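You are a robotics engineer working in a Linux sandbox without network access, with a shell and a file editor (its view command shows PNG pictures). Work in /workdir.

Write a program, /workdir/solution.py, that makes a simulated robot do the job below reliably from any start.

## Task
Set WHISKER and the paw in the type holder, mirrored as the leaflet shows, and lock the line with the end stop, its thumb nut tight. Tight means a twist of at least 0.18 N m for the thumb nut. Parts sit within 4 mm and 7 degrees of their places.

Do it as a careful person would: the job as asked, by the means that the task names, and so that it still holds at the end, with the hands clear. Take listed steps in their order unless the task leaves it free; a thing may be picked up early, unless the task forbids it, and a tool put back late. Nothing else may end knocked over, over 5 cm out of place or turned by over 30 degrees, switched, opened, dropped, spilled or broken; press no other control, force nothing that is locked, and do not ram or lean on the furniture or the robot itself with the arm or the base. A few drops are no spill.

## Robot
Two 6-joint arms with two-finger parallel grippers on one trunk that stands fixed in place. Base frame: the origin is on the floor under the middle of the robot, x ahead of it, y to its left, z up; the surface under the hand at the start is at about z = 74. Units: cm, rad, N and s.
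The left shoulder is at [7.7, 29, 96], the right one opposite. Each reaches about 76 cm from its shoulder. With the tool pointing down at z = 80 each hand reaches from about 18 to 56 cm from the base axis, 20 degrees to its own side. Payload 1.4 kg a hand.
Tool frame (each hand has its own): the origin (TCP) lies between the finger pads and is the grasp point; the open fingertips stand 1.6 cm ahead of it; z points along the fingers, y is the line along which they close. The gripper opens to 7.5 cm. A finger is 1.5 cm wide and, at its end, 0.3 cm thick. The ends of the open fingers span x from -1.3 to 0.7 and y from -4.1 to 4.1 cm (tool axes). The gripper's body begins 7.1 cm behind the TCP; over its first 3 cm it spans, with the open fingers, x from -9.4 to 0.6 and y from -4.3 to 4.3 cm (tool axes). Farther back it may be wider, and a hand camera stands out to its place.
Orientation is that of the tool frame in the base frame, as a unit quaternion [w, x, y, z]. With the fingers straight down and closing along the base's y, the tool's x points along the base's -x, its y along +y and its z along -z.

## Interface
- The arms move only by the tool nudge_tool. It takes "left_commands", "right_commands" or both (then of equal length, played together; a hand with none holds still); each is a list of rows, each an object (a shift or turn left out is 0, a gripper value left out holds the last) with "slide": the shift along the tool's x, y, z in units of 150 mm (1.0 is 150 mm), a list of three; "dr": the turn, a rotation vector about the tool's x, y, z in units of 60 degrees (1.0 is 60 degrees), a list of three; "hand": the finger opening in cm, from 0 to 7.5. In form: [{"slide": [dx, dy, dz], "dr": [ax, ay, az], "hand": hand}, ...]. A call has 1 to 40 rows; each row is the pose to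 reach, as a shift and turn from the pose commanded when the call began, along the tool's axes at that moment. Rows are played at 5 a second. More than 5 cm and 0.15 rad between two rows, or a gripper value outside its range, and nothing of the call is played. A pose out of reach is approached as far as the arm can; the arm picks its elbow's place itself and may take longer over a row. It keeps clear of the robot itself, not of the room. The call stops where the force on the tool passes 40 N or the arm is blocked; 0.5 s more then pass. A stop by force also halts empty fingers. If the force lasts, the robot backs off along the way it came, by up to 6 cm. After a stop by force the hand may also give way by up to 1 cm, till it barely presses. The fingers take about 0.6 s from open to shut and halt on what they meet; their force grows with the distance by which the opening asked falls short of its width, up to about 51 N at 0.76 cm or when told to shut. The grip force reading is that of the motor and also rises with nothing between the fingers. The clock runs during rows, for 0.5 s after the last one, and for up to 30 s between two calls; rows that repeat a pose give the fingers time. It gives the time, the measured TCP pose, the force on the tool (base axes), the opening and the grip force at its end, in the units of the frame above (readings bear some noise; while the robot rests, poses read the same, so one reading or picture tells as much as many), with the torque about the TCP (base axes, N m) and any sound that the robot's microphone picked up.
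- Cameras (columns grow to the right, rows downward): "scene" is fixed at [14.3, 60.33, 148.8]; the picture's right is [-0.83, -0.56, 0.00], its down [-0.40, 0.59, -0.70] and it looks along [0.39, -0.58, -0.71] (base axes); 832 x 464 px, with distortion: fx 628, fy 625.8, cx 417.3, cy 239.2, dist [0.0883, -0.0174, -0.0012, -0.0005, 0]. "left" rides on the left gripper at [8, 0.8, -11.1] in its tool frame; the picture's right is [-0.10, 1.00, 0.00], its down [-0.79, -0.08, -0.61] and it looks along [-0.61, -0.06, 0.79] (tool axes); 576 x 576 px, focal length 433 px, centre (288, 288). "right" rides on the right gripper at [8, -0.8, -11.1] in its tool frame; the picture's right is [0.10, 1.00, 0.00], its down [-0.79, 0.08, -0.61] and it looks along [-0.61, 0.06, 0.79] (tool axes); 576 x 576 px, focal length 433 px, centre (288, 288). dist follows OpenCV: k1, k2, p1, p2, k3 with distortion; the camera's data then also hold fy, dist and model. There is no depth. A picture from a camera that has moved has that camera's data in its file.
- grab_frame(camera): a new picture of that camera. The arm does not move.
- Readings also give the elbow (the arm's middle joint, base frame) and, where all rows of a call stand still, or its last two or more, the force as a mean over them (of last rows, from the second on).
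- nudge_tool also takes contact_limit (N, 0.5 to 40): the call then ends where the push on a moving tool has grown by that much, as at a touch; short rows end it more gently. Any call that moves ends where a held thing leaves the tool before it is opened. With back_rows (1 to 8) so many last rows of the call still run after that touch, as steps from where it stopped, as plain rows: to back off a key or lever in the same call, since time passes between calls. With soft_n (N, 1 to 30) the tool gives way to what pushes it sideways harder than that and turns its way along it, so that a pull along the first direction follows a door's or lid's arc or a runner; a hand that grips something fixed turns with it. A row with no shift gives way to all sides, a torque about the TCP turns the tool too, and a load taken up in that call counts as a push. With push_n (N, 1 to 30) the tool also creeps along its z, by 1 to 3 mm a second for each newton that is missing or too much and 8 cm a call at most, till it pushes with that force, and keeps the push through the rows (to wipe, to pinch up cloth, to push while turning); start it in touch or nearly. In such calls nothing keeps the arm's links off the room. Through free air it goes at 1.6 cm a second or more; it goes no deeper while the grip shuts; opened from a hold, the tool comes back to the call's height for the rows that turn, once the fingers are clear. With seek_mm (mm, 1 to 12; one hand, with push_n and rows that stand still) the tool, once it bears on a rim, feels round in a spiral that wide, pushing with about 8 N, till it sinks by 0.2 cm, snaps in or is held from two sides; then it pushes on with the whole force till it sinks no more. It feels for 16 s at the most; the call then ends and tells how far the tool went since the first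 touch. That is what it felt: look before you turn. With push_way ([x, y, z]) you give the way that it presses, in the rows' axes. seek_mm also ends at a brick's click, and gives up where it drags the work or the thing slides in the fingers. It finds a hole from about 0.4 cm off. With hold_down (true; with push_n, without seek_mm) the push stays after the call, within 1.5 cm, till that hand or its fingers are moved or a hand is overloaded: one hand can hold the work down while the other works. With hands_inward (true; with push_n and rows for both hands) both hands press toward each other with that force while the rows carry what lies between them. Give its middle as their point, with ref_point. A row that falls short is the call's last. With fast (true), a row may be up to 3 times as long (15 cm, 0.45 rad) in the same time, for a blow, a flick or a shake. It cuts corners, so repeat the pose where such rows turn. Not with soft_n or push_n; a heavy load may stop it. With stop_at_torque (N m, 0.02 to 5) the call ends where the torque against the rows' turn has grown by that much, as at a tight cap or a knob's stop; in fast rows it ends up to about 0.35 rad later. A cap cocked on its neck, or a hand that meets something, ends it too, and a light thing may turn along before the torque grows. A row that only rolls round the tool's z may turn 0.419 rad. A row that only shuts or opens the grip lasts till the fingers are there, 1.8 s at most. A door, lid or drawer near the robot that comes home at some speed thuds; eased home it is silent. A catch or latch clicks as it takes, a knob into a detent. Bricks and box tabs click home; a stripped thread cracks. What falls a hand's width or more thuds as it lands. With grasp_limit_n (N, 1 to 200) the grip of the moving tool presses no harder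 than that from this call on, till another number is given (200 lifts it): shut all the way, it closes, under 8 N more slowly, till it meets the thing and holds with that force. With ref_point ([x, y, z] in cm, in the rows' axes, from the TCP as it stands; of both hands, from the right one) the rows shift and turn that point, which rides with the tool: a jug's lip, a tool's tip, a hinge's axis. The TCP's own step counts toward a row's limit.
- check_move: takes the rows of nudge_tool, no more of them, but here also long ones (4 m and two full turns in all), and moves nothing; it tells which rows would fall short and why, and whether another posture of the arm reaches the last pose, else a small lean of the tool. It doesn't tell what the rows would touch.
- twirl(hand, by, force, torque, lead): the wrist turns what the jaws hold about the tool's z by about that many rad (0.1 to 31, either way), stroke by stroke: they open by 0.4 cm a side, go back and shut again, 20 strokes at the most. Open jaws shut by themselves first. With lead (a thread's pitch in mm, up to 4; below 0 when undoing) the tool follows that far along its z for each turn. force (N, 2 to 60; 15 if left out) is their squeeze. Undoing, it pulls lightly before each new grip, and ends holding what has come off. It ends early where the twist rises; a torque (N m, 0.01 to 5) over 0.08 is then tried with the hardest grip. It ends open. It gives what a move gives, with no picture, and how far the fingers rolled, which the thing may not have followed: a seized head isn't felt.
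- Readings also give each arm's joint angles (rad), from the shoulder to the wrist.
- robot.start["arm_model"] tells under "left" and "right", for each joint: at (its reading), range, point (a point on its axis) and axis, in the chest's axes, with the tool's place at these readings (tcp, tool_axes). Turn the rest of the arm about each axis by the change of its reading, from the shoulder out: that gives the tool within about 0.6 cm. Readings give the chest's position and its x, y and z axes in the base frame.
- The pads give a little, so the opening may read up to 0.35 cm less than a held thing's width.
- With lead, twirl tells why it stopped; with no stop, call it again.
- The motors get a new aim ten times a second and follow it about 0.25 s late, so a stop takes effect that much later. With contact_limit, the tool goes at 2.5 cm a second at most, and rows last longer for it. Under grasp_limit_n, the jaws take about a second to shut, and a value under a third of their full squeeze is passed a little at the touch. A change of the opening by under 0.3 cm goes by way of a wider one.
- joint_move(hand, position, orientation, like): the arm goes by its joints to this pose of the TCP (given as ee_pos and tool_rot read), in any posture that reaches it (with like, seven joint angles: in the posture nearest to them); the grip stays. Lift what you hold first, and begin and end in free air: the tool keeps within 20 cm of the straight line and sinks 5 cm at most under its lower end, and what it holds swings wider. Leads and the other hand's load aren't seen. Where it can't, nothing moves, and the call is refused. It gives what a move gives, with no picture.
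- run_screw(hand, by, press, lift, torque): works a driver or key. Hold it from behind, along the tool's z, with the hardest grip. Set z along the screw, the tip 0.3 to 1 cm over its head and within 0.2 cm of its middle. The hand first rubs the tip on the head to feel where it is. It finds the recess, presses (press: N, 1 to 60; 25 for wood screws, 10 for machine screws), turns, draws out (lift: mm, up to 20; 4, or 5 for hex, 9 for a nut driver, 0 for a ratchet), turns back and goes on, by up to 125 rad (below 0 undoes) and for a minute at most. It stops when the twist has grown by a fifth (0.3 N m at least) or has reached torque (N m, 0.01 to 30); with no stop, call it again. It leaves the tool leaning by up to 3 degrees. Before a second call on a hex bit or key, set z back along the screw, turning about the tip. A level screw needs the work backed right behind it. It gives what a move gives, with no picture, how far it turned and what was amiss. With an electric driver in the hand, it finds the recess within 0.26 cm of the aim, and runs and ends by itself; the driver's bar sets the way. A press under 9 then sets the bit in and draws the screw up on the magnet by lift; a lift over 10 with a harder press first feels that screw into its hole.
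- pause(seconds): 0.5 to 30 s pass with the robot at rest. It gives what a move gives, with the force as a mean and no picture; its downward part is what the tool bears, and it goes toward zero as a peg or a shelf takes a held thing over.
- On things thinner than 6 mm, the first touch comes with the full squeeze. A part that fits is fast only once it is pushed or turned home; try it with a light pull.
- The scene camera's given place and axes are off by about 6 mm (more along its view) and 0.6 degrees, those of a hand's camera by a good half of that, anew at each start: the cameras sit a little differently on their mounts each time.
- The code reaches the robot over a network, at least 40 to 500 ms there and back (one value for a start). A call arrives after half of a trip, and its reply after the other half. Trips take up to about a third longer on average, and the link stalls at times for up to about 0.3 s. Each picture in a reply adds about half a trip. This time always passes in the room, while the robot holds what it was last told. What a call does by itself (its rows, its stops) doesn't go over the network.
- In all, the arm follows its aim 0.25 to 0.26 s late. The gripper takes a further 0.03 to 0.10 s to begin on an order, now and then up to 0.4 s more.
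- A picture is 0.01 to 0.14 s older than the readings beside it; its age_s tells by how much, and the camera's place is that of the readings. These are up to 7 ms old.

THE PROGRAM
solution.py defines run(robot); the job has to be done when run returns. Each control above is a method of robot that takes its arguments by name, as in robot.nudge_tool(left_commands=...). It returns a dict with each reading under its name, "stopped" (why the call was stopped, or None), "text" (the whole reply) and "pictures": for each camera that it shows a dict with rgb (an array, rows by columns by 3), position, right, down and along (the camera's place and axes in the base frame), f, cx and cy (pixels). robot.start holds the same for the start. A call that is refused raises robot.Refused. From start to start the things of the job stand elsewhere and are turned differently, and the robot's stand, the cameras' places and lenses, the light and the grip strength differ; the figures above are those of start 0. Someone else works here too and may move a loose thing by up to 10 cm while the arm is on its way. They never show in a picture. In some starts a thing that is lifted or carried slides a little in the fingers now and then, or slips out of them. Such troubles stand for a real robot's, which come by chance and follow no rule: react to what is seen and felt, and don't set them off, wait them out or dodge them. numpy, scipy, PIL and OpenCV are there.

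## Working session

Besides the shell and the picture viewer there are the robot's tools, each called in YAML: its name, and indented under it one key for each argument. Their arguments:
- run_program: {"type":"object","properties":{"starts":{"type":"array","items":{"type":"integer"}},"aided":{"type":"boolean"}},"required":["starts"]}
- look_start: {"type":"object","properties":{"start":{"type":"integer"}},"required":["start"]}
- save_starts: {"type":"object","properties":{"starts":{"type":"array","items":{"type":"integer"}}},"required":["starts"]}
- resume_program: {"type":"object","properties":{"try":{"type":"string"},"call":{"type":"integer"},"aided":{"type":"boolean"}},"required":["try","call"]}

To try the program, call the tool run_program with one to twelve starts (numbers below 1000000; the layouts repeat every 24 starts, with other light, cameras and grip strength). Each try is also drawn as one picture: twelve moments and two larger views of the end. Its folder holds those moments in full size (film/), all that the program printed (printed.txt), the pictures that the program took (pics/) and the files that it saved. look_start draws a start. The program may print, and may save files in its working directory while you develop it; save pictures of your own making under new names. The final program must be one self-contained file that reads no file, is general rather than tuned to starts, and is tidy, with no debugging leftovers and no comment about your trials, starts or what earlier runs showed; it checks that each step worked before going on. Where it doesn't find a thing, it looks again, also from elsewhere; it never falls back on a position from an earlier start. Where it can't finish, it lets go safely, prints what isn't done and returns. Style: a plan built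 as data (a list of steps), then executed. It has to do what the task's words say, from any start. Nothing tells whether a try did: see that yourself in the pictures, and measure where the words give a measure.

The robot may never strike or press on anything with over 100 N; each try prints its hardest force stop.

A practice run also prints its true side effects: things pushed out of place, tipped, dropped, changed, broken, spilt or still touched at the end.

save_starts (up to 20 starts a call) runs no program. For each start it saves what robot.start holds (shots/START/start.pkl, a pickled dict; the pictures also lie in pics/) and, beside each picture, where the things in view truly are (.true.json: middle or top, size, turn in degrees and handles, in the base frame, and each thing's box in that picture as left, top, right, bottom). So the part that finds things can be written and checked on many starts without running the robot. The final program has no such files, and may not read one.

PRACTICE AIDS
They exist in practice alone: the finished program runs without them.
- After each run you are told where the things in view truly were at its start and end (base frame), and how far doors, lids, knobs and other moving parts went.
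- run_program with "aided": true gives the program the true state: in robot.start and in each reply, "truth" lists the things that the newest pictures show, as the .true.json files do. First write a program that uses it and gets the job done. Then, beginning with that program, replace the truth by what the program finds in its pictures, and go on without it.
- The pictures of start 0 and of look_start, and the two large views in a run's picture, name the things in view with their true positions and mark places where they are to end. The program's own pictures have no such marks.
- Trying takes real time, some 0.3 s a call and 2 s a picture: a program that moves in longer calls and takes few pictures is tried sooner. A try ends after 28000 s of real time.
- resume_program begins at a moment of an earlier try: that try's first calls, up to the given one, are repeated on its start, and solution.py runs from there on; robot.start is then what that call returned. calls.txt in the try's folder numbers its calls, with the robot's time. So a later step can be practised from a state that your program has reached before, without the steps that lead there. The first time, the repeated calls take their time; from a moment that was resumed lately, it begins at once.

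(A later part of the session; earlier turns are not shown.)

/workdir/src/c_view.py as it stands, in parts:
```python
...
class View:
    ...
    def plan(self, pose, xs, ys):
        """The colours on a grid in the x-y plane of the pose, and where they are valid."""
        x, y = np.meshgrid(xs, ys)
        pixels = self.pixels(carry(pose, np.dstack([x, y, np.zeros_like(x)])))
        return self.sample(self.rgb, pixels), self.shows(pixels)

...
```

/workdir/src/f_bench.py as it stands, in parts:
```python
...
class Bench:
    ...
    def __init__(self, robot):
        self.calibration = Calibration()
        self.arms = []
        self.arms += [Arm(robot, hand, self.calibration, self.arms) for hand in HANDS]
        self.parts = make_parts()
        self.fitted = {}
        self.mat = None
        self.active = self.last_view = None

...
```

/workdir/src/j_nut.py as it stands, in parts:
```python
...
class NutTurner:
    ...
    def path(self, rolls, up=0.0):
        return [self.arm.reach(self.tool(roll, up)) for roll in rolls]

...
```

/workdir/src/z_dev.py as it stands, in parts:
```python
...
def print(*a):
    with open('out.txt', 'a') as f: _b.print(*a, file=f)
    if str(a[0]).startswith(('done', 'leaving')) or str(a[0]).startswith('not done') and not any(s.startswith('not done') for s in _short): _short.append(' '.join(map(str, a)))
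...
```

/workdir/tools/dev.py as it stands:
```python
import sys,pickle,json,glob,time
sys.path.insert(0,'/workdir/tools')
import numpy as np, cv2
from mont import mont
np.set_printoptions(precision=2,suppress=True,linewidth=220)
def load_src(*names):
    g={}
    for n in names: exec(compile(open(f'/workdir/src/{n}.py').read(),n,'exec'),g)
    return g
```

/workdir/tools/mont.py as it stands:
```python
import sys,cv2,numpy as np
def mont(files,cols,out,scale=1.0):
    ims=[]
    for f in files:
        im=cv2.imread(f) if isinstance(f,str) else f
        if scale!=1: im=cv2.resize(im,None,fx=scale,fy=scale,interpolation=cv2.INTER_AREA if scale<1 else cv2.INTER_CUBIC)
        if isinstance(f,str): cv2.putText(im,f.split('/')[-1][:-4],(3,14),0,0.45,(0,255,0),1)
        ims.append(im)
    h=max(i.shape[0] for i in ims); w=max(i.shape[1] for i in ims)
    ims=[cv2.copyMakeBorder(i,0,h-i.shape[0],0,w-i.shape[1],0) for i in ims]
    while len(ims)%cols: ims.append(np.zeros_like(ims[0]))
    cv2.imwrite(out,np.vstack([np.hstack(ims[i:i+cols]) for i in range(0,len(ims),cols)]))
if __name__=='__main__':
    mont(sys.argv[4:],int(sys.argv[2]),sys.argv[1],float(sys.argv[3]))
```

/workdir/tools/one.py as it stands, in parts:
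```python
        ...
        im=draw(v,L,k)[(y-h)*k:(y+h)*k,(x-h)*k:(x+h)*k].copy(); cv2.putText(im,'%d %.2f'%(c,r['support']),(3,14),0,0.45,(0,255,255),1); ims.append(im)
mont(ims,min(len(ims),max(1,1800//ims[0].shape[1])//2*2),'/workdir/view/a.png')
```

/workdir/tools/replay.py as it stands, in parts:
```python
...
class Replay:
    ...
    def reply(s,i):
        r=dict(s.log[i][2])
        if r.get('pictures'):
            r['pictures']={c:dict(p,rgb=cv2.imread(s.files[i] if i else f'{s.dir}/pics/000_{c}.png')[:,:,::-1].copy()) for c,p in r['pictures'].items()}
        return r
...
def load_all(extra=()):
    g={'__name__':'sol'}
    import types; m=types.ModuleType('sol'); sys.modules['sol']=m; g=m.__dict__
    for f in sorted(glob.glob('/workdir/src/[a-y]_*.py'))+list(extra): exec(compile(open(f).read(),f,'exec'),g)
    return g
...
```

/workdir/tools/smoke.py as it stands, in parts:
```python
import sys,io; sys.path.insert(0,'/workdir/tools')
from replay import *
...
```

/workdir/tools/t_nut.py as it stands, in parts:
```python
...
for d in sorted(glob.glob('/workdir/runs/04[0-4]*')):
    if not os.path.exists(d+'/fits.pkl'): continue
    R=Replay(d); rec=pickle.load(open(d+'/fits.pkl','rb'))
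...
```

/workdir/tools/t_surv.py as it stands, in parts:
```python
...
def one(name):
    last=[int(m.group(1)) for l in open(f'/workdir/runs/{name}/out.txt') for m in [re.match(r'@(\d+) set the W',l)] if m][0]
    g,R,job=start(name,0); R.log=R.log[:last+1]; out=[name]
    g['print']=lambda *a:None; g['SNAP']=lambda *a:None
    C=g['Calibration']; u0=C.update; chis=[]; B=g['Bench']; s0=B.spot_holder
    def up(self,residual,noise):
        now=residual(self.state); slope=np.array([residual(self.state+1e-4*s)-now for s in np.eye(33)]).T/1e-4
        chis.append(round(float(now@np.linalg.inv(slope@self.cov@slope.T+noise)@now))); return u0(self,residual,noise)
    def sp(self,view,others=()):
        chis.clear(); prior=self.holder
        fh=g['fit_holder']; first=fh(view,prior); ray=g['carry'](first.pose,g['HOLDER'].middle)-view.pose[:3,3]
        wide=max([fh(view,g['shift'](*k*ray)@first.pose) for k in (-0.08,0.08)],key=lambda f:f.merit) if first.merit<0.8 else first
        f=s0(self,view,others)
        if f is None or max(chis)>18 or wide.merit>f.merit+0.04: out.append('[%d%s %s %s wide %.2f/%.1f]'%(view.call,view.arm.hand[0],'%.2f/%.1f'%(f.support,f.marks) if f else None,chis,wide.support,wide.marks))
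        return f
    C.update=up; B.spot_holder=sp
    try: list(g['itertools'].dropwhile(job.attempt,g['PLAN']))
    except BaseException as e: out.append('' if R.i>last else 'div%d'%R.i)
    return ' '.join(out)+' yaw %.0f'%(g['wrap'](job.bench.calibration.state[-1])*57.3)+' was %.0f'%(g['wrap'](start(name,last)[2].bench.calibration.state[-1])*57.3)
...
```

run_program:
  starts: [83,84,85,86,87,88,89,90,91,92,93,94]

```text
start 83: the program ran to its end; ended at 1036 s after 480 calls; force stops 0; side effects: none; picture: runs/045_start83/film.png
truly, at the start (base frame, cm): type holder middle [49.7, 9.4, 76.0], turned 119.0 degrees; brass w type middle [40.7, -3.4, 75.1], turned 91.0 degrees; brass h type middle [47.6, -8.0, 75.1], turned -174.0 degrees; brass i type middle [44.9, -4.1, 75.1], turned 48.0 degrees; brass s type middle [36.4, -1.8, 75.1], turned -6.0 degrees; brass k type middle [35.6, -11.8, 75.1], turned 113.0 degrees; brass e type middle [34.0, -5.5, 75.1], turned 73.0 degrees; brass r type middle [28.0, 20.7, 75.1], turned 81.0 degrees; brass paw type middle [35.0, 8.9, 75.1], turned -95.0 degrees; end stop middle [36.4, 16.7, 74.7], turned -99.0 degrees; thumb nut middle [30.3, 30.9, 74.8], turned -51.0 degrees; black leather ring middle [39.8, 34.0, 74.6], turned -90.0 degrees; collar middle [30.3, -27.8, 74.8], turned 110.0 degrees; purse middle [38.1, -27.8, 74.9], turned -86.0 degrees; steel pommel middle [47.3, 33.5, 74.6], turned -90.0 degrees; red leather ring middle [39.8, 40.5, 74.6], turned -90.0 degrees
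truly, at the end (base frame, cm): type holder middle [44.1, 15.7, 76.0], turned 86.0 degrees; brass w type middle [44.7, 22.9, 76.3], turned 86.0 degrees; brass h type middle [44.5, 20.9, 76.3], turned -94.0 degrees; brass i type middle [44.4, 19.5, 76.3], turned 86.0 degrees; brass s type middle [44.3, 18.3, 76.3], turned -94.0 degrees; brass k type middle [44.2, 16.8, 76.3], turned 86.0 degrees; brass e type middle [44.1, 15.3, 76.3], turned 86.0 degrees; brass r type middle [44.0, 13.9, 76.3], turned 87.0 degrees; brass paw type middle [43.8, 12.2, 76.3], turned 86.0 degrees; end stop middle [43.6, 9.0, 75.9], turned 86.0 degrees; thumb nut middle [43.5, 8.0, 77.4], turned -110.0 degrees; black leather ring middle [32.3, 40.5, 74.6], turned -90.0 degrees; order box right front ear middle [33.0, -42.7, 74.1], turned to -0.0 degrees (shut 90.0, open 0.0); beige leather ring middle [33.8, 47.0, 74.6], turned -90.0 degrees; collar middle [30.3, -27.8, 74.8], turned 110.0 degrees; red leather ring middle [39.8, 40.5, 74.6], turned -90.0 degrees
truly, parts that move: order box right front ear turns from 90 (shut) to 0 (open) degrees: -0 at the start, -0 to -0 on the way, -0 at the end; order box right side turns from 90 (shut) to 0 (open) degrees: 0 at the start, 0 to 0 on the way, 0 at the end; order box wall top turns from 90 (shut) to 0 (open) degrees: -0 at the start, -0 to -0 on the way, -0 at the end; order box front wall turns from 90 (shut) to 0 (open) degrees: -0 at the start, -0 to -0 on the way, -0 at the end; order box inner wall turns from 90 (shut) to 0 (open) degrees: -0 at the start, -0 to -0 on the way, -0 at the end
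done: the line is set and locked

start 84: the program ran to its end; ended at 1131 s after 567 calls; force stops 0; side effects: none; picture: runs/045_start84/film.png
truly, at the start (base frame, cm): type holder middle [50.1, -0.9, 76.0], turned 82.0 degrees; brass w type middle [41.1, 28.0, 75.1], turned -110.0 degrees; brass h type middle [47.5, 27.1, 75.1], turned -128.0 degrees; brass i type middle [29.6, -7.6, 75.1], turned 113.0 degrees; brass s type middle [58.7, -1.4, 75.1], turned -170.0 degrees; brass k type middle [40.4, 9.9, 75.1], turned 52.0 degrees; brass e type middle [40.7, 5.5, 75.1], turned 75.0 degrees; brass r type middle [45.9, 33.8, 75.1], turned -29.0 degrees; brass paw type middle [35.6, 13.2, 75.1], turned -174.0 degrees; end stop middle [48.9, 16.2, 74.7], turned -118.0 degrees; thumb nut middle [28.2, -2.1, 74.8], turned -154.0 degrees; collar middle [30.3, -22.8, 74.8], turned 110.0 degrees; purse middle [38.1, -22.8, 74.9], turned -86.0 degrees; key case middle [45.4, -22.8, 74.9], turned -95.0 degrees; black leather ring middle [39.8, 39.0, 74.6], turned -90.0 degrees; order box inner wall middle [44.8, -31.9, 74.1], turned to -0.0 degrees (shut 90.0, open 0.0)
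truly, at the end (base frame, cm): type holder middle [41.6, -2.5, 76.0], turned 40.0 degrees; brass w type middle [47.1, 2.1, 76.3], turned 40.0 degrees; brass h type middle [45.6, 0.9, 76.3], turned 40.0 degrees; brass i type middle [44.5, 0.0, 76.3], turned 40.0 degrees; brass s type middle [43.5, -0.8, 76.3], turned 40.0 degrees; brass k type middle [42.4, -1.8, 76.3], turned 40.0 degrees; brass e type middle [41.3, -2.7, 76.3], turned 40.0 degrees; brass r type middle [40.2, -3.6, 76.3], turned 40.0 degrees; brass paw type middle [38.9, -4.7, 76.3], turned 40.0 degrees; end stop middle [36.3, -6.8, 75.9], turned 40.0 degrees; thumb nut middle [35.7, -7.4, 77.4], turned -170.0 degrees; order box right front ear middle [33.0, -37.7, 74.1], turned to -0.0 degrees (shut 90.0, open 0.0); order box right side middle [33.0, -48.9, 74.1], turned to 0.0 degrees (shut 90.0, open 0.0); black leather ring middle [39.8, 39.0, 74.6], turned -90.0 degrees; collar middle [30.3, -22.8, 74.8], turned 110.0 degrees; order box front wall middle [44.8, -37.7, 74.1], turned to -0.0 degrees (shut 90.0, open 0.0)
truly, parts that move: order box inner wall turns from 90 (shut) to 0 (open) degrees: -0 at the start, -0 to -0 on the way, -0 at the end; order box right front ear turns from 90 (shut) to 0 (open) degrees: -0 at the start, -0 to -0 on the way, -0 at the end; order box right side turns from 90 (shut) to 0 (open) degrees: 0 at the start, 0 to 0 on the way, 0 at the end; order box right back ear turns from 90 (shut) to 0 (open) degrees: 0 at the start, 0 to 0 on the way, 0 at the end; order box front wall turns from 90 (shut) to 0 (open) degrees: -0 at the start, -0 to -0 on the way, -0 at the end; order box left front ear turns from 90 (shut) to 0 (open) degrees: -0 at the start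, -0 to -0 on the way, -0 at the end
180 the S isn't where it was; 206 the S isn't in the hand as it should be; done: the line is set and locked

start 85: the program ran to its end; ended at 1370 s after 634 calls; force stops 0; side effects: none; picture: runs/045_start85/film.png
truly, at the start (base frame, cm): type holder middle [51.8, 15.3, 76.0], turned -22.0 degrees; brass w type middle [40.1, 25.2, 75.1], turned 126.0 degrees; brass h type middle [34.4, 27.0, 75.1], turned -40.0 degrees; brass i type middle [32.3, 22.1, 75.1], turned 23.0 degrees; brass s type middle [47.7, 3.3, 75.1], turned -59.0 degrees; brass k type middle [60.3, 36.5, 75.1], turned -56.0 degrees; brass e type middle [33.6, -4.4, 75.1], turned -50.0 degrees; brass r type middle [62.2, 40.3, 75.1], turned 112.0 degrees; brass paw type middle [32.7, 4.2, 75.1], turned -92.0 degrees; end stop middle [40.4, 1.8, 74.7], turned -13.0 degrees; thumb nut middle [45.9, 33.2, 74.8], turned -133.0 degrees; collar middle [35.3, -12.8, 74.8], turned 110.0 degrees; purse middle [43.1, -12.8, 74.9], turned -86.0 degrees; black leather ring middle [37.3, 55.5, 74.6], turned -90.0 degrees; key case middle [50.4, -12.8, 74.9], turned -95.0 degrees; beige leather ring middle [38.8, 62.0, 74.6], turned -90.0 degrees
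truly, at the end (base frame, cm): type holder middle [44.0, 32.4, 76.0], turned -57.0 degrees; brass w type middle [48.0, 26.4, 76.3], turned -57.0 degrees; brass h type middle [46.9, 28.0, 76.3], turned 123.0 degrees; brass i type middle [46.2, 29.2, 76.3], turned 123.0 degrees; brass s type middle [45.4, 30.2, 76.3], turned -57.0 degrees; brass k type middle [44.6, 31.4, 76.3], turned -56.0 degrees; brass e type middle [43.8, 32.6, 76.3], turned -56.0 degrees; brass r type middle [43.0, 33.8, 76.3], turned -56.0 degrees; brass paw type middle [42.1, 35.3, 76.3], turned -57.0 degrees; end stop middle [40.2, 38.2, 75.9], turned -57.0 degrees; thumb nut middle [39.8, 38.8, 77.4], turned -162.0 degrees; order box right side middle [38.0, -38.9, 74.1], turned to 0.0 degrees (shut 90.0, open 0.0); order box right back ear middle [38.0, -50.0, 74.1], turned to 0.0 degrees (shut 90.0, open 0.0); order box right front ear middle [38.0, -27.7, 74.1], turned to -0.0 degrees (shut 90.0, open 0.0); black leather ring middle [37.3, 55.5, 74.6], turned -90.0 degrees; black leather ring middle [44.8, 49.0, 74.6], turned -90.0 degrees
truly, parts that move: order box right front ear turns from 90 (shut) to 0 (open) degrees: -0 at the start, -0 to -0 on the way, -0 at the end; order box inner wall turns from 90 (shut) to 0 (open) degrees: -0 at the start, -0 to -0 on the way, -0 at the end; order box front wall turns from 90 (shut) to 0 (open) degrees: -0 at the start, -0 to -0 on the way, -0 at the end; order box right lid wing turns from 90 (shut) to 0 (open) degrees: 0 at the start, 0 to 0 on the way, 0 at the end; order box wall top turns from 90 (shut) to 0 (open) degrees: -0 at the start, -0 to -0 on the way, -0 at the end; order box right side turns from 90 (shut) to 0 (open)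 degrees: 0 at the start, 0 to 0 on the way, 0 at the end; order box right back ear turns from 90 (shut) to 0 (open) degrees: 0 at the start, 0 to 0 on the way, 0 at the end
125 the H isn't in the hand as it should be; 290 the left arm was stopped on its way; done: the line is set and locked

start 86: the program ran to its end; ended at 1235 s after 596 calls; force stops 0; side effects: none; picture: runs/045_start86/film.png
truly, at the start (base frame, cm): type holder middle [61.2, 17.9, 76.0], turned -93.0 degrees; brass w type middle [47.2, 12.7, 75.1], turned -69.0 degrees; brass h type middle [64.2, 1.6, 75.1], turned 110.0 degrees; brass i type middle [45.6, -6.5, 75.1], turned 175.0 degrees; brass s type middle [45.7, -12.0, 75.1], turned -73.0 degrees; brass k type middle [42.6, 16.3, 75.1], turned -19.0 degrees; brass e type middle [41.8, 3.2, 75.1], turned 64.0 degrees; brass r type middle [53.3, 32.6, 75.1], turned 147.0 degrees; brass paw type middle [68.1, 15.6, 75.1], turned -38.0 degrees; end stop middle [52.1, 12.8, 74.7], turned 86.0 degrees; thumb nut middle [50.1, 3.8, 74.8], turned -175.0 degrees; collar middle [40.3, -17.8, 74.8], turned 110.0 degrees; purse middle [48.1, -17.8, 74.9], turned -86.0 degrees; order box right front ear middle [43.0, -32.7, 74.1], turned to -0.0 degrees (shut 90.0, open 0.0); key case middle [55.4, -17.8, 74.9], turned -95.0 degrees; order box inner wall middle [54.8, -26.9, 74.1], turned to -0.0 degrees (shut 90.0, open 0.0)
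truly, at the end (base frame, cm): type holder middle [43.8, 24.2, 76.0], turned -55.0 degrees; brass w type middle [47.9, 18.3, 76.3], turned -55.0 degrees; brass h type middle [46.8, 19.9, 76.3], turned 125.0 degrees; brass i type middle [46.0, 21.0, 76.3], turned 125.0 degrees; brass s type middle [45.3, 22.1, 76.3], turned -55.0 degrees; brass k type middle [44.4, 23.3, 76.3], turned -55.0 degrees; brass e type middle [43.6, 24.5, 76.3], turned -55.0 degrees; brass r type middle [42.8, 25.6, 76.3], turned -55.0 degrees; brass paw type middle [41.8, 27.1, 76.3], turned -55.0 degrees; end stop middle [39.8, 29.9, 75.9], turned -55.0 degrees; thumb nut middle [39.3, 30.4, 77.4], turned -168.0 degrees; order box right side middle [43.0, -43.9, 74.1], turned to 0.0 degrees (shut 90.0, open 0.0); order box right front ear middle [43.0, -32.7, 74.1], turned to -0.0 degrees (shut 90.0, open 0.0); black leather ring middle [42.3, 50.5, 74.6], turned -90.0 degrees; order box right back ear middle [43.0, -55.0, 74.1], turned to 0.0 degrees (shut 90.0, open 0.0); beige leather ring middle [43.8, 57.0, 74.6], turned -90.0 degrees
truly, parts that move: order box right front ear turns from 90 (shut) to 0 (open) degrees: -0 at the start, -0 to -0 on the way, -0 at the end; order box inner wall turns from 90 (shut) to 0 (open) degrees: -0 at the start, -0 to -0 on the way, -0 at the end; order box right side turns from 90 (shut) to 0 (open) degrees: 0 at the start, 0 to 0 on the way, 0 at the end; order box front wall turns from 90 (shut) to 0 (open) degrees: -0 at the start, -0 to -0 on the way, -0 at the end; order box wall top turns from 90 (shut) to 0 (open) degrees: -0 at the start, -0 to -0 on the way, -0 at the end; order box right back ear turns from 90 (shut) to 0 (open)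 degrees: 0 at the start, 0 to 0 on the way, 0 at the end
438 the end stop isn't where it was; 475 the thumb nut isn't where it was; done: the line is set and locked

start 87: the program ran to its end; ended at 1402 s after 701 calls; force stops 0; side effects: none; picture: runs/045_start87/film.png
truly, at the start (base frame, cm): type holder middle [59.5, -13.0, 76.0], turned -82.0 degrees; brass w type middle [62.6, 11.2, 75.1], turned 74.0 degrees; brass h type middle [37.7, -12.3, 75.1], turned 119.0 degrees; brass i type middle [45.3, 15.1, 75.1], turned -13.0 degrees; brass s type middle [52.1, -22.2, 75.1], turned -175.0 degrees; brass k type middle [49.2, 4.3, 75.1], turned 105.0 degrees; brass e type middle [54.1, 20.5, 75.1], turned 77.0 degrees; brass r type middle [70.4, 17.8, 75.1], turned -124.0 degrees; brass paw type middle [38.5, -3.0, 75.1], turned 65.0 degrees; end stop middle [41.1, 5.2, 74.7], turned -2.0 degrees; thumb nut middle [55.6, 2.8, 74.8], turned 153.0 degrees; collar middle [40.3, -32.8, 74.8], turned 110.0 degrees; beige leather ring middle [43.8, 42.0, 74.6], turned -90.0 degrees; black leather ring middle [42.3, 35.5, 74.6], turned -90.0 degrees; brown leather ring middle [43.8, 52.0, 74.6], turned -90.0 degrees; purse middle [48.1, -32.8, 74.9], turned -86.0 degrees
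truly, at the end (base frame, cm): type holder middle [46.1, -0.3, 76.0], turned -52.0 degrees; brass w type middle [50.6, -5.9, 76.3], turned -52.0 degrees; brass h type middle [49.3, -4.3, 76.3], turned -52.0 degrees; brass i type middle [48.5, -3.2, 76.3], turned 128.0 degrees; brass s type middle [47.7, -2.3, 76.3], turned -52.0 degrees; brass k type middle [46.8, -1.1, 76.3], turned -52.0 degrees; brass e type middle [45.9, 0.1, 76.3], turned -52.0 degrees; brass r type middle [45.0, 1.1, 76.3], turned -52.0 degrees; brass paw type middle [43.9, 2.5, 76.3], turned -52.0 degrees; end stop middle [41.9, 5.0, 75.9], turned -52.0 degrees; thumb nut middle [41.3, 5.8, 77.4], turned 162.0 degrees; collar middle [40.3, -32.8, 74.8], turned 110.0 degrees; order box right front ear middle [43.0, -47.7, 74.1], turned to -0.0 degrees (shut 90.0, open 0.0); black leather ring middle [42.3, 35.5, 74.6], turned -90.0 degrees; purse middle [48.1, -32.8, 74.9], turned -86.0 degrees; beige leather ring middle [43.8, 42.0, 74.6], turned -90.0 degrees
truly, parts that move: order box right front ear turns from 90 (shut) to 0 (open) degrees: -0 at the start, -0 to -0 on the way, -0 at the end; order box inner wall turns from 90 (shut) to 0 (open) degrees: -0 at the start, -0 to -0 on the way, -0 at the end; order box right side turns from 90 (shut) to 0 (open) degrees: 0 at the start, 0 to 0 on the way, 0 at the end
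143 the W isn't where it was; 189 the H isn't in the hand as it should be; 328 the holder isn't where it was; 412 the R isn't where it was; done: the line is set and locked

start 88: the program ran to its end; ended at 1273 s after 643 calls; force stops 0; side effects: none; picture: runs/045_start88/film.png
truly, at the start (base frame, cm): type holder middle [41.4, 28.4, 76.0], turned 43.0 degrees; brass w type middle [50.1, 41.2, 75.1], turned 125.0 degrees; brass h type middle [46.6, -6.0, 75.1], turned 20.0 degrees; brass i type middle [44.0, 16.7, 75.1], turned -157.0 degrees; brass s type middle [27.4, 12.5, 75.1], turned 166.0 degrees; brass k type middle [28.4, 17.7, 75.1], turned 17.0 degrees; brass e type middle [48.1, -2.4, 75.1], turned 81.0 degrees; brass r type middle [56.4, 39.4, 75.1], turned -27.0 degrees; brass paw type middle [52.9, 12.6, 75.1], turned 121.0 degrees; end stop middle [32.3, 5.5, 74.7], turned 0.0 degrees; thumb nut middle [28.1, -2.2, 74.8], turned -32.0 degrees; black leather ring middle [32.3, 55.5, 74.6], turned -90.0 degrees; collar middle [30.3, -12.8, 74.8], turned 110.0 degrees; beige leather ring middle [33.8, 62.0, 74.6], turned -90.0 degrees; purse middle [38.1, -12.8, 74.9], turned -86.0 degrees; red leather ring middle [39.8, 55.5, 74.6], turned -90.0 degrees
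truly, at the end (base frame, cm): type holder middle [41.2, 28.5, 76.0], turned 41.0 degrees; brass w type middle [46.5, 33.3, 76.3], turned 41.0 degrees; brass h type middle [45.1, 32.0, 76.3], turned 42.0 degrees; brass i type middle [44.0, 31.0, 76.3], turned -138.0 degrees; brass s type middle [43.1, 30.2, 76.3], turned -139.0 degrees; brass k type middle [42.0, 29.2, 76.3], turned 41.0 degrees; brass e type middle [40.9, 28.2, 76.3], turned 41.0 degrees; brass r type middle [39.8, 27.3, 76.3], turned 42.0 degrees; brass paw type middle [38.5, 26.1, 76.3], turned 41.0 degrees; end stop middle [36.0, 23.9, 75.9], turned 42.0 degrees; thumb nut middle [35.4, 23.4, 77.4], turned -107.0 degrees; order box right side middle [33.0, -38.9, 74.1], turned to 0.0 degrees (shut 90.0, open 0.0); order box right back ear middle [33.0, -50.0, 74.1], turned to 0.0 degrees (shut 90.0, open 0.0); order box right front ear middle [33.0, -27.7, 74.1], turned to -0.0 degrees (shut 90.0, open 0.0); black leather ring middle [39.8, 49.0, 74.6], turned -90.0 degrees; order box middle [44.8, -38.9, 74.1], turned 180.0 degrees
truly, parts that move: order box inner wall turns from 90 (shut) to 0 (open) degrees: -0 at the start, -0 to -0 on the way, -0 at the end; order box right side turns from 90 (shut) to 0 (open) degrees: 0 at the start, 0 to 0 on the way, 0 at the end; order box right front ear turns from 90 (shut) to 0 (open) degrees: -0 at the start, -0 to -0 on the way, -0 at the end; order box right lid wing turns from 90 (shut) to 0 (open) degrees: 0 at the start, 0 to 0 on the way, 0 at the end; order box right back ear turns from 90 (shut) to 0 (open) degrees: 0 at the start, 0 to 0 on the way, 0 at the end
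100 the left arm was stopped on its way; 154 the H isn't in the hand as it should be; 326 the K isn't where it was; done: the line is set and locked

start 89: the program ran to its end; ended at 1297 s after 619 calls; force stops 0; side effects: none; picture: runs/045_start89/film.png
truly, at the start (base frame, cm): type holder middle [45.1, 2.9, 76.0], turned 168.0 degrees; brass w type middle [45.3, 26.8, 75.1], turned 89.0 degrees; brass h type middle [46.1, 17.3, 75.1], turned 88.0 degrees; brass i type middle [39.0, 24.7, 75.1], turned 168.0 degrees; brass s type middle [60.1, -0.7, 75.1], turned -14.0 degrees; brass k type middle [35.9, 39.9, 75.1], turned -73.0 degrees; brass e type middle [57.3, 11.7, 75.1], turned 32.0 degrees; brass r type middle [39.6, 15.1, 75.1], turned -7.0 degrees; brass paw type middle [61.0, 3.8, 75.1], turned -64.0 degrees; end stop middle [62.4, 20.0, 74.7], turned -175.0 degrees; thumb nut middle [51.2, -9.4, 74.8], turned -33.0 degrees; collar middle [35.3, -17.8, 74.8], turned 110.0 degrees; purse middle [43.1, -17.8, 74.9], turned -86.0 degrees; key case middle [50.4, -17.8, 74.9], turned -95.0 degrees; order box right front ear middle [38.0, -32.7, 74.1], turned to -0.0 degrees (shut 90.0, open 0.0); order box inner wall middle [49.8, -26.9, 74.1], turned to -0.0 degrees (shut 90.0, open 0.0)
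truly, at the end (base frame, cm): type holder middle [39.0, 6.5, 76.0], turned -132.0 degrees; brass w type middle [34.2, 1.2, 76.3], turned -132.0 degrees; brass h type middle [35.5, 2.6, 76.3], turned -132.0 degrees; brass i type middle [36.4, 3.7, 76.3], turned -132.0 degrees; brass s type middle [37.3, 4.6, 76.3], turned 48.0 degrees; brass k type middle [38.3, 5.7, 76.3], turned -132.0 degrees; brass e type middle [39.3, 6.8, 76.3], turned -132.0 degrees; brass r type middle [40.2, 7.8, 76.3], turned -132.0 degrees; brass paw type middle [41.4, 9.1, 76.3], turned -132.0 degrees; end stop middle [43.6, 11.5, 75.9], turned -132.0 degrees; thumb nut middle [44.2, 12.2, 77.4], turned 46.0 degrees; order box right side middle [38.0, -43.9, 74.1], turned to 0.0 degrees (shut 90.0, open 0.0); black leather ring middle [37.3, 50.5, 74.6], turned -90.0 degrees; order box right front ear middle [38.0, -32.7, 74.1], turned to -0.0 degrees (shut 90.0, open 0.0); black leather ring middle [44.8, 44.0, 74.6], turned -90.0 degrees; order box right back ear middle [38.0, -55.0, 74.1], turned to 0.0 degrees (shut 90.0, open 0.0)
truly, parts that move: order box right front ear turns from 90 (shut) to 0 (open) degrees: -0 at the start, -0 to -0 on the way, -0 at the end; order box inner wall turns from 90 (shut) to 0 (open) degrees: -0 at the start, -0 to -0 on the way, -0 at the end; order box right side turns from 90 (shut) to 0 (open) degrees: 0 at the start, 0 to 0 on the way, 0 at the end; order box front wall turns from 90 (shut) to 0 (open) degrees: -0 at the start, -0 to -0 on the way, -0 at the end; order box left front ear turns from 90 (shut) to 0 (open) degrees: -0 at the start, -0 to -0 on the way, -0 at the end; order box right back ear turns from 90 (shut) to 0 (open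) degrees: 0 at the start, 0 to 0 on the way, 0 at the end
124 the I isn't in the hand as it should be; 437 the holder isn't where it was; done: the line is set and locked

start 90: the program ran to its end; ended at 1343 s after 580 calls; force stops 0; side effects: none; picture: runs/045_start90/film.png
truly, at the start (base frame, cm): type holder middle [60.1, 15.5, 76.0], turned 69.0 degrees; brass w type middle [50.2, 10.4, 75.1], turned -14.0 degrees; brass h type middle [48.9, 24.0, 75.1], turned 22.0 degrees; brass i type middle [41.9, 26.3, 75.1], turned 76.0 degrees; brass s type middle [55.5, 31.3, 75.1], turned -5.0 degrees; brass k type middle [64.7, 33.3, 75.1], turned -163.0 degrees; brass e type middle [50.2, 15.7, 75.1], turned -169.0 degrees; brass r type middle [73.2, 25.2, 75.1], turned 128.0 degrees; brass paw type middle [54.7, 0.1, 75.1], turned -84.0 degrees; end stop middle [48.5, 29.5, 74.7], turned 104.0 degrees; thumb nut middle [48.9, 39.6, 74.8], turned 72.0 degrees; collar middle [45.3, -17.8, 74.8], turned 110.0 degrees; black leather ring middle [47.3, 50.5, 74.6], turned -90.0 degrees; black leather ring middle [54.8, 44.0, 74.6], turned -90.0 degrees; red leather ring middle [54.8, 50.5, 74.6], turned -90.0 degrees; beige leather ring middle [48.8, 57.0, 74.6], turned -90.0 degrees
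truly, at the end (base frame, cm): type holder middle [48.6, 15.8, 76.0], turned -9.0 degrees; brass w type middle [55.7, 14.7, 76.3], turned -9.0 degrees; brass h type middle [53.8, 15.0, 76.3], turned 171.0 degrees; brass i type middle [52.4, 15.2, 76.3], turned 171.0 degrees; brass s type middle [51.1, 15.4, 76.3], turned -9.0 degrees; brass k type middle [49.7, 15.7, 76.3], turned -9.0 degrees; brass e type middle [48.2, 15.9, 76.3], turned -9.0 degrees; brass r type middle [46.8, 16.1, 76.3], turned -9.0 degrees; brass paw type middle [45.0, 16.4, 76.3], turned -9.0 degrees; end stop middle [41.8, 16.9, 75.9], turned -9.0 degrees; thumb nut middle [41.0, 17.0, 77.4], turned 28.0 degrees; order box right side middle [48.0, -43.9, 74.1], turned to 0.0 degrees (shut 90.0, open 0.0); black leather ring middle [47.3, 50.5, 74.6], turned -90.0 degrees; order box right front ear middle [48.0, -32.7, 74.1], turned to -0.0 degrees (shut 90.0, open 0.0); order box right back ear middle [48.0, -55.0, 74.1], turned to 0.0 degrees (shut 90.0, open 0.0); beige leather ring middle [48.8, 57.0, 74.6], turned -90.0 degrees
truly, parts that move: order box right front ear turns from 90 (shut) to 0 (open) degrees: -0 at the start, -0 to -0 on the way, -0 at the end; order box inner wall turns from 90 (shut) to 0 (open) degrees: -0 at the start, -0 to -0 on the way, -0 at the end; order box wall top turns from 90 (shut) to 0 (open) degrees: -0 at the start, -0 to -0 on the way, -0 at the end; order box right side turns from 90 (shut) to 0 (open) degrees: 0 at the start, 0 to 0 on the way, 0 at the end; order box left front ear turns from 90 (shut) to 0 (open) degrees: -0 at the start, -0 to -0 on the way, -0 at the end; order box right back ear turns from 90 (shut) to 0 (open) degrees: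 0 at the start, 0 to 0 on the way, 0 at the end; order box front wall turns from 90 (shut) to 0 (open) degrees: -0 at the start, -0 to -0 on the way, -0 at the end
done: the line is set and locked

start 91: the program ran to its end; ended at 1122 s after 525 calls; force stops 0; side effects: none; picture: runs/045_start91/film.png
truly, at the start (base frame, cm): type holder middle [48.3, 3.0, 76.0], turned 91.0 degrees; brass w type middle [59.8, 15.3, 75.1], turned 131.0 degrees; brass h type middle [41.1, -3.7, 75.1], turned -145.0 degrees; brass i type middle [37.8, 20.7, 75.1], turned 3.0 degrees; brass s type middle [27.7, 7.9, 75.1], turned -9.0 degrees; brass k type middle [33.5, 10.2, 75.1], turned -64.0 degrees; brass e type middle [31.9, -12.1, 75.1], turned 119.0 degrees; brass r type middle [39.4, 6.0, 75.1], turned -53.0 degrees; brass paw type middle [26.2, 0.2, 75.1], turned 127.0 degrees; end stop middle [43.0, 23.3, 74.7], turned -133.0 degrees; thumb nut middle [34.1, 26.0, 74.8], turned -15.0 degrees; black leather ring middle [39.8, 34.0, 74.6], turned -90.0 degrees; collar middle [30.3, -27.8, 74.8], turned 110.0 degrees; steel pommel middle [47.3, 33.5, 74.6], turned -90.0 degrees; black leather ring middle [32.3, 40.5, 74.6], turned -90.0 degrees; red leather ring middle [39.8, 40.5, 74.6], turned -90.0 degrees
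truly, at the end (base frame, cm): type holder middle [43.4, 2.6, 76.0], turned 59.0 degrees; brass w type middle [47.1, 8.7, 76.3], turned 59.0 degrees; brass h type middle [46.1, 7.1, 76.3], turned 59.0 degrees; brass i type middle [45.4, 5.9, 76.3], turned -121.0 degrees; brass s type middle [44.7, 4.8, 76.3], turned -121.0 degrees; brass k type middle [43.9, 3.5, 76.3], turned 59.0 degrees; brass e type middle [43.2, 2.2, 76.3], turned 59.0 degrees; brass r type middle [42.5, 1.0, 76.3], turned 59.0 degrees; brass paw type middle [41.6, -0.5, 76.3], turned 59.0 degrees; end stop middle [40.0, -3.3, 75.9], turned 59.0 degrees; thumb nut middle [39.5, -4.0, 77.4], turned -109.0 degrees; order box right front ear middle [33.0, -42.7, 74.1], turned to -0.0 degrees (shut 90.0, open 0.0); black leather ring middle [32.3, 40.5, 74.6], turned -90.0 degrees; collar middle [30.3, -27.8, 74.8], turned 110.0 degrees; beige leather ring middle [33.8, 47.0, 74.6], turned -90.0 degrees; order box right side middle [33.0, -53.9, 74.1], turned to 0.0 degrees (shut 90.0, open 0.0)
truly, parts that move: order box right side turns from 90 (shut) to 0 (open) degrees: 0 at the start, 0 to 0 on the way, 0 at the end; order box wall top turns from 90 (shut) to 0 (open) degrees: -0 at the start, -0 to -0 on the way, -0 at the end; order box right front ear turns from 90 (shut) to 0 (open) degrees: -0 at the start, -0 to -0 on the way, -0 at the end; order box inner wall turns from 90 (shut) to 0 (open) degrees: -0 at the start, -0 to -0 on the way, -0 at the end; order box front wall turns from 90 (shut) to 0 (open) degrees: -0 at the start, -0 to -0 on the way, -0 at the end
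done: the line is set and locked

start 92: the program ran to its end; ended at 1269 s after 571 calls; force stops 0; side effects: none; picture: runs/045_start92/film.png
truly, at the start (base frame, cm): type holder middle [46.3, 6.8, 76.0], turned -176.0 degrees; brass w type middle [45.3, 40.9, 75.1], turned -38.0 degrees; brass h type middle [38.6, 24.5, 75.1], turned 177.0 degrees; brass i type middle [57.5, 15.4, 75.1], turned -49.0 degrees; brass s type middle [44.0, 20.8, 75.1], turned -39.0 degrees; brass k type middle [39.6, 14.6, 75.1], turned -60.0 degrees; brass e type middle [48.9, -10.1, 75.1], turned -120.0 degrees; brass r type middle [56.2, 23.6, 75.1], turned -14.0 degrees; brass paw type middle [59.8, 2.5, 75.1], turned -6.0 degrees; end stop middle [46.9, 29.3, 74.7], turned -140.0 degrees; thumb nut middle [59.4, -5.3, 74.8], turned -11.0 degrees; black leather ring middle [42.3, 45.5, 74.6], turned -90.0 degrees; beige leather ring middle [43.8, 52.0, 74.6], turned -90.0 degrees; brown leather ring middle [43.8, 62.0, 74.6], turned -90.0 degrees; collar middle [40.3, -22.8, 74.8], turned 110.0 degrees; red leather ring middle [49.8, 45.5, 74.6], turned -90.0 degrees
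truly, at the end (base frame, cm): type holder middle [42.9, 15.5, 76.0], turned -115.0 degrees; brass w type middle [39.8, 9.0, 76.3], turned -115.0 degrees; brass h type middle [40.6, 10.8, 76.3], turned -115.0 degrees; brass i type middle [41.2, 12.1, 76.3], turned 65.0 degrees; brass s type middle [41.8, 13.2, 76.3], turned 65.0 degrees; brass k type middle [42.4, 14.6, 76.3], turned -115.0 degrees; brass e type middle [43.1, 15.9, 76.3], turned -115.0 degrees; brass r type middle [43.7, 17.1, 76.3], turned -115.0 degrees; brass paw type middle [44.4, 18.7, 76.3], turned -115.0 degrees; end stop middle [45.8, 21.7, 75.9], turned -115.0 degrees; thumb nut middle [46.2, 22.5, 77.4], turned 25.0 degrees; black leather ring middle [42.3, 45.5, 74.6], turned -90.0 degrees; order box right front ear middle [43.0, -37.7, 74.1], turned to -0.0 degrees (shut 90.0, open 0.0); order box right side middle [43.0, -48.9, 74.1], turned to 0.0 degrees (shut 90.0, open 0.0); beige leather ring middle [43.8, 52.0, 74.6], turned -90.0 degrees; collar middle [40.3, -22.8, 74.8], turned 110.0 degrees
truly, parts that move: order box right front ear turns from 90 (shut) to 0 (open) degrees: -0 at the start, -0 to -0 on the way, -0 at the end; order box right side turns from 90 (shut) to 0 (open) degrees: 0 at the start, 0 to 0 on the way, 0 at the end; order box inner wall turns from 90 (shut) to 0 (open) degrees: -0 at the start, -0 to -0 on the way, -0 at the end
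done: the line is set and locked

start 93: the program ran to its end; ended at 999 s after 511 calls; force stops 0; side effects: none; picture: runs/045_start93/film.png
truly, at the start (base frame, cm): type holder middle [38.4, 5.7, 76.0], turned 86.0 degrees; brass w type middle [34.5, 26.0, 75.1], turned -138.0 degrees; brass h type middle [28.1, 30.1, 75.1], turned 163.0 degrees; brass i type middle [47.0, -0.1, 75.1], turned -28.0 degrees; brass s type middle [48.4, 10.2, 75.1], turned 89.0 degrees; brass k type middle [28.3, 1.3, 75.1], turned 82.0 degrees; brass e type middle [51.3, -4.1, 75.1], turned -80.0 degrees; brass r type middle [42.5, 20.0, 75.1], turned -58.0 degrees; brass paw type middle [28.8, 17.8, 75.1], turned 66.0 degrees; end stop middle [53.6, 16.9, 74.7], turned 2.0 degrees; thumb nut middle [42.0, -15.8, 74.8], turned 135.0 degrees; order box right front ear middle [33.0, -42.7, 74.1], turned to -0.0 degrees (shut 90.0, open 0.0); order box right side middle [33.0, -53.9, 74.1], turned to 0.0 degrees (shut 90.0, open 0.0); collar middle [30.3, -27.8, 74.8], turned 110.0 degrees; purse middle [38.1, -27.8, 74.9], turned -86.0 degrees; order box front wall middle [44.8, -42.7, 74.1], turned to -0.0 degrees (shut 90.0, open 0.0)
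truly, at the end (base frame, cm): type holder middle [37.6, 5.6, 76.0], turned 80.0 degrees; brass w type middle [38.9, 12.6, 76.3], turned 79.0 degrees; brass h type middle [38.5, 10.7, 76.3], turned 79.0 degrees; brass i type middle [38.3, 9.3, 76.3], turned -100.0 degrees; brass s type middle [38.0, 8.1, 76.3], turned 79.0 degrees; brass k type middle [37.8, 6.6, 76.3], turned 79.0 degrees; brass e type middle [37.5, 5.2, 76.3], turned 79.0 degrees; brass r type middle [37.3, 3.8, 76.3], turned 79.0 degrees; brass paw type middle [37.0, 2.1, 76.3], turned 79.0 degrees; end stop middle [36.4, -1.0, 75.9], turned 79.0 degrees; thumb nut middle [36.2, -2.0, 77.4], turned 74.0 degrees; black leather ring middle [32.3, 40.5, 74.6], turned -90.0 degrees; order box right front ear middle [33.0, -42.7, 74.1], turned to -0.0 degrees (shut 90.0, open 0.0); collar middle [30.3, -27.8, 74.8], turned 110.0 degrees; red leather ring middle [39.8, 40.5, 74.6], turned -90.0 degrees; order box right side middle [33.0, -53.9, 74.1], turned to 0.0 degrees (shut 90.0, open 0.0)
truly, parts that move: order box right front ear turns from 90 (shut) to 0 (open) degrees: -0 at the start, -0 to -0 on the way, -0 at the end; order box right side turns from 90 (shut) to 0 (open) degrees: 0 at the start, 0 to 0 on the way, 0 at the end; order box front wall turns from 90 (shut) to 0 (open) degrees: -0 at the start, -0 to -0 on the way, -0 at the end; order box wall top turns from 90 (shut) to 0 (open) degrees: -0 at the start, -0 to -0 on the way, -0 at the end; order box inner wall turns from 90 (shut) to 0 (open) degrees: -0 at the start, -0 to -0 on the way, -0 at the end
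done: the line is set and locked

start 94: the program ran to its end; ended at 1552 s after 727 calls; force stops 0; side effects: none; picture: runs/045_start94/film.png
truly, at the start (base frame, cm): type holder middle [57.2, 3.3, 76.0], turned -88.0 degrees; brass w type middle [43.9, 20.2, 75.1], turned 130.0 degrees; brass h type middle [54.3, -15.7, 75.1], turned -43.0 degrees; brass i type middle [49.2, -10.4, 75.1], turned 108.0 degrees; brass s type middle [64.6, 1.1, 75.1], turned -127.0 degrees; brass k type middle [59.0, 19.1, 75.1], turned -164.0 degrees; brass e type middle [45.5, 14.0, 75.1], turned -2.0 degrees; brass r type middle [46.6, 0.3, 75.1], turned -126.0 degrees; brass paw type middle [45.2, -4.3, 75.1], turned -43.0 degrees; end stop middle [69.5, 5.8, 74.7], turned -59.0 degrees; collar middle [40.3, -27.8, 74.8], turned 110.0 degrees; purse middle [48.1, -27.8, 74.9], turned -86.0 degrees; black leather ring middle [42.3, 40.5, 74.6], turned -90.0 degrees; beige leather ring middle [43.8, 47.0, 74.6], turned -90.0 degrees; brown leather ring middle [43.8, 57.0, 74.6], turned -90.0 degrees; key case middle [55.4, -27.8, 74.9], turned -95.0 degrees
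truly, at the end (base frame, cm): type holder middle [42.5, 15.1, 76.0], turned -64.0 degrees; brass w type middle [45.7, 8.7, 76.3], turned -64.0 degrees; brass h type middle [44.8, 10.4, 76.3], turned -64.0 degrees; brass i type middle [44.2, 11.7, 76.3], turned 116.0 degrees; brass s type middle [43.6, 12.8, 76.3], turned -64.0 degrees; brass k type middle [43.0, 14.1, 76.3], turned -64.0 degrees; brass e type middle [42.4, 15.4, 76.3], turned -64.0 degrees; brass r type middle [41.7, 16.7, 76.3], turned -63.0 degrees; brass paw type middle [40.9, 18.4, 76.3], turned -63.0 degrees; end stop middle [39.5, 21.3, 75.9], turned -64.0 degrees; thumb nut middle [39.1, 22.0, 77.4], turned 109.0 degrees; black leather ring middle [42.3, 40.5, 74.6], turned -90.0 degrees; collar middle [40.3, -27.8, 74.8], turned 110.0 degrees; order box right front ear middle [43.0, -42.7, 74.1], turned to -0.0 degrees (shut 90.0, open 0.0); beige leather ring middle [43.8, 47.0, 74.6], turned -90.0 degrees; order box right side middle [43.0, -53.9, 74.1], turned to 0.0 degrees (shut 90.0, open 0.0)
truly, parts that move: order box right front ear turns from 90 (shut) to 0 (open) degrees: -0 at the start, -0 to -0 on the way, -0 at the end; order box right side turns from 90 (shut) to 0 (open) degrees: 0 at the start, 0 to 0 on the way, 0 at the end; order box inner wall turns from 90 (shut) to 0 (open) degrees: -0 at the start, -0 to -0 on the way, -0 at the end; order box wall top turns from 90 (shut) to 0 (open) degrees: -0 at the start, -0 to -0 on the way, -0 at the end; order box front wall turns from 90 (shut) to 0 (open) degrees: -0 at the start, -0 to -0 on the way, -0 at the end
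30 the W isn't where it was; 269 the left arm was stopped on its way; 557 the end stop isn't in the hand as it should be; done: the line is set and locked
```

```bash
cd /workdir; cat > tools/t_sym.py <<'E'
import sys; sys.path.insert(0,'/workdir/tools')
from replay import *
from mont import mont
g=load_all(); P=g['make_parts']()
fl={83:'HS',84:'',85:'HI',86:'HI',87:'I',88:'IS',89:'S',90:'HI',91:'IS',92:'IS',93:'I',94:'I'}
xs=np.arange(-60,61)/50; ims=[]
for n in 'HIS':
    acc=[]
    for s,f in fl.items():
        R=Replay(f'045_start{s}'); rec=[r for r in pickle.load(open(R.dir+'/fits.pkl','rb')) if r['name']==n and r['support']>0.8 and np.linalg.norm(r['seen'][:3,3])<16.5]
        # the last run of close sights, i.e. over the holder
        import re
        end=[int(m.group(1)) for l in open(R.dir+'/out.txt') for m in [re.match(r'@(\d+) set the '+{'H':'I','I':'S','S':'K'}[n],l)] if m][0]
        for r in [r for r in rec if end-18<r['call']<end-2]:
            v=g['View'](list(R.reply(r['call'])['pictures'].values())[0],np.eye(4))
            im=v.plan(r['seen']@g['shift'](z=2.3),xs,xs)[0][...,1]; c=im[25:-25,35:-35]; im=(im-np.percentile(c,5))/(np.percentile(c,95)-np.percentile(c,5))
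            acc.append((n in f,im[::-1,::-1] if n in f else im))
    a=np.mean([np.mean([im for k,im in acc if k==w],0) for w in (0,1)],0)
    for im in (a,a[::-1,::-1],0.5+2*(a-a[::-1,::-1])): ims.append(cv2.resize(np.dstack([np.uint8(np.clip(im,0,1)*255)]*3),None,fx=2,fy=2))
    print(n,len(acc),np.abs(a-a[::-1,::-1])[20:-20,35:-35].max())
mont(ims,9,'/workdir/view/a.png')
E
python3 tools/t_sym.py
```

```text
H 68 0.32283032
I 59 0.19786796
S 57 0.37555617
```

View /workdir/view/a.png

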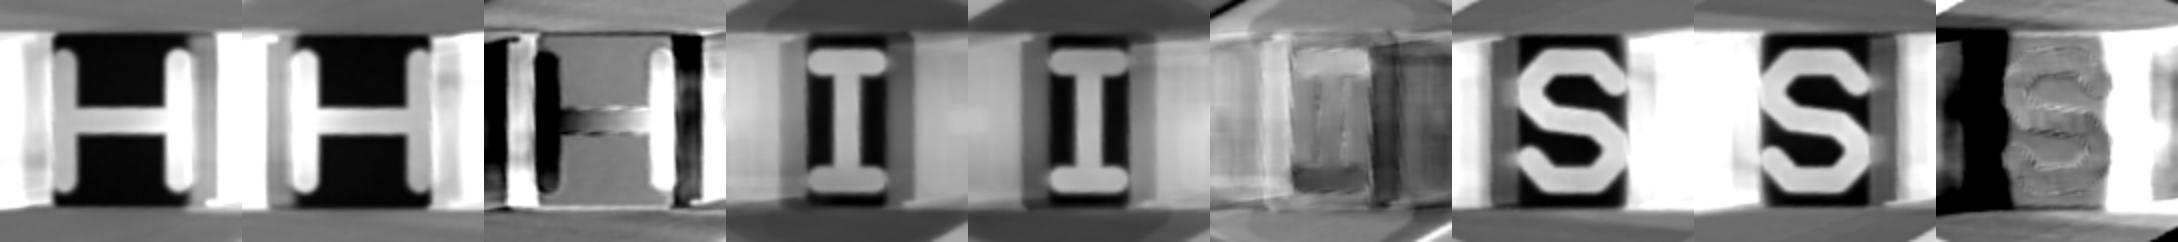

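```bash
cd /workdir; for s in 84 85 86 87 88 89 94; do echo == $s; grep -B3 -A0 "SETBACK" runs/045_start$s/out.txt | grep -v -e SETBACK -e '^--' | cut -c1-170; done; grep -h "twist" runs/045_*/out.txt | awk '{print $2}' | tr '\n' ' '; grep -c "no holder" runs/045_*/out.txt | tr '\n' ' '
```

```text
== 84
  near S 0.87 1.00 [ 0.24 -0.46  0.21] -0.7 z 74.21
  near S 0.39 1.00 [-0.37 -0.42 -0.07] -2.0 z 74.15
set the S type: the S isn't where it was
   !! 204 stopped in row 1 (left hand): the held thing left the tool; the commanded pose is now the measured one ["left joints allow a turn about the tool's z of: [2.793,
hold 0.66 0.37 [0.22 0.   0.02] 1.7 0.0
set the S type: the S isn't in the hand as it should be
== 85
  down [ 0.03 -0.03  0.06] q2 2.07
hold 0.24 0.53 [ 0.22 -0.02  0.08] 0.4 1.84
set the H type: the H isn't in the hand as it should be
   hold 0.83 0.62 [ 0.01 -0.07 -0.01] 0.8
   !! 290 stopped in row 9 (left hand): the held thing left the tool; the commanded pose is now the measured one ["left joints allow a turn about the tool's z of: [2.443,
set the K type: the left arm was stopped on its way
== 86
route end stop 0.3 n 0 left tilt 0 skew 0 q 0 [39.26  9.39] True
  near end stop 0.58 1.00 [ 0.45 -0.06  0.1 ] 0.2 z 74.10
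set the end stop over the stud: the end stop isn't where it was
  near thumb nut 0.93 1.00 [ 0.08 -0.5  -0.03] 0.0 z 73.97
  near thumb nut 0.13 1.00 [ 0.39 -0.36  0.44] -0.0 z 74.40
put the thumb nut on the stud: the thumb nut isn't where it was
== 87
route W 1.1 n 0 right tilt 0 skew 0 q 0 [ 43.61 -13.56] True
  near W 0.34 1.00 [-1.83  1.13  0.44] 0.5 z 74.44
set the W type: the W isn't where it was
  down [-0.03 -0.06 -0.06] q2 2.00
hold 0.17 0.60 [0.31 0.   0.21] 0.4 1.82
set the H type: the H isn't in the hand as it should be
   hold 0.91 0.68 [ 0.35 -0.04 -0.22] 5.2
   no holder 0.54 0.35 0.58
set the K type: the holder isn't where it was
route R 16.1 n 119 left tilt 42 skew 0 q -90 [68.28 17.39] [ 39.46 -11.44]
  near R 0.53 1.00 [0.46 2.34 0.57] -4.8 z 74.57
set the R type: the R isn't where it was
== 88
   hold 0.83 0.61 [-0.19 -0.01  0.01] 0.8
   !! 100 stopped in row 12 (left hand): the held thing left the tool; the commanded pose is now the measured one ["left joints allow a turn about the tool's z of: [1.396
set the H type: the left arm was stopped on its way
   !! 152 stopped in row 1 (left hand): the held thing left the tool; the commanded pose is now the measured one ["left joints allow a turn about the tool's z of: [1.92, 
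hold 0.62 0.50 [ 0.42  0.23 -0.42] 9.1 0.0
set the H type: the H isn't in the hand as it should be
  near K 0.82 1.00 [ 0.47 -0.48  0.13] 0.7 z 74.13
  near K 0.10 1.00 [-0.57  0.57  0.11] -1.1 z 74.24
set the K type: the K isn't where it was
== 89
  down [ 0.12 -0.01 -0.03] q2 1.88
hold 0.13 0.64 [-0.09  0.    0.06] 0.3 1.82
set the I type: the I isn't in the hand as it should be
   hold 0.90 0.59 [0.11 0.04 0.08] 0.5
   no holder 0.50 1.04 0.42
set the end stop over the stud: the holder isn't where it was
== 94
route W 5.4 n 16 left tilt 0 skew 0 q 90 [42.66 20.62] [39.49 -0.7 ]
  near W 0.00 0.00 [0. 0. 0.] 0.0 z 74.00
set the W type: the W isn't where it was
   hold 0.81 0.68 [-0.02 -0.01 -0.07] 0.2
   !! 269 stopped in row 3 (left hand): the held thing left the tool; the commanded pose is now the measured one ["left joints allow a turn about the tool's z of: [0.873,
set the S type: the left arm was stopped on its way
   !! 555 stopped in row 1 (left hand): the held thing left the tool; the commanded pose is now the measured one ["left joints allow a turn about the tool's z of: [2.967,
hold 0.44 0.63 [ 0.16 -0.04  0.09] 2.0 0.0
set the end stop over the stud: the end stop isn't in the hand as it should be
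0.06 0.10 0.13 0.07 0.12 0.11 0.14 0.19 0.27 0.36 0.03 0.08 0.09 0.05 0.09 0.07 0.10 0.14 0.16 0.28 0.34 0.01 0.03 0.01 0.01 0.07 0.01 0.08 0.13 0.21 0.30 0.43 0.10 0.09 0.09 0.08 0.06 0.09 0.12 0.20 0.28 0.35 0.05 0.06 0.04 0.08 0.07 0.08 0.09 0.10 0.10 0.11 0.18 0.28 0.38 0.01 0.00 0.02 0.02 0.03 0.05 0.02 0.02 0.09 0.15 0.26 0.35 0.05 0.06 0.09 0.03 0.10 0.12 0.11 0.16 0.27 0.38 0.01 0.00 0.01 0.00 0.00 0.01 0.01 0.03 0.06 0.13 0.22 0.32 0.45 0.10 0.08 0.08 0.12 0.13 0.15 0.16 0.11 0.11 0.11 0.11 0.10 0.11 0.12 0.12 0.12 0.15 0.11 0.14 0.12 0.12 0.11 0.10 0.12 0.15 0.18 0.22 0.26 0.24 0.37 0.08 0.08 0.05 0.07 0.08 0.09 0.09 0.16 0.22 0.32 0.43 0.03 0.00 0.08 0.07 0.08 0.07 0.10 0.08 0.10 0.12 0.12 0.18 0.24 0.31 0.37 0.11 0.10 0.10 0.12 0.09 0.10 0.12 0.18 0.22 0.31 0.41 runs/045_start83/out.txt:1 runs/045_start84/out.txt:0 runs/045_start85/out.txt:0 runs/045_start86/out.txt:0 runs/045_start87/out.txt:3 runs/045_start88/out.txt:1 runs/045_start89/out.txt:1 runs/045_start90/out.txt:2 runs/045_start91/out.txt:0 runs/045_start92/out.txt:0 runs/045_start93/out.txt:0 runs/045_start94/out.txt:0 
```

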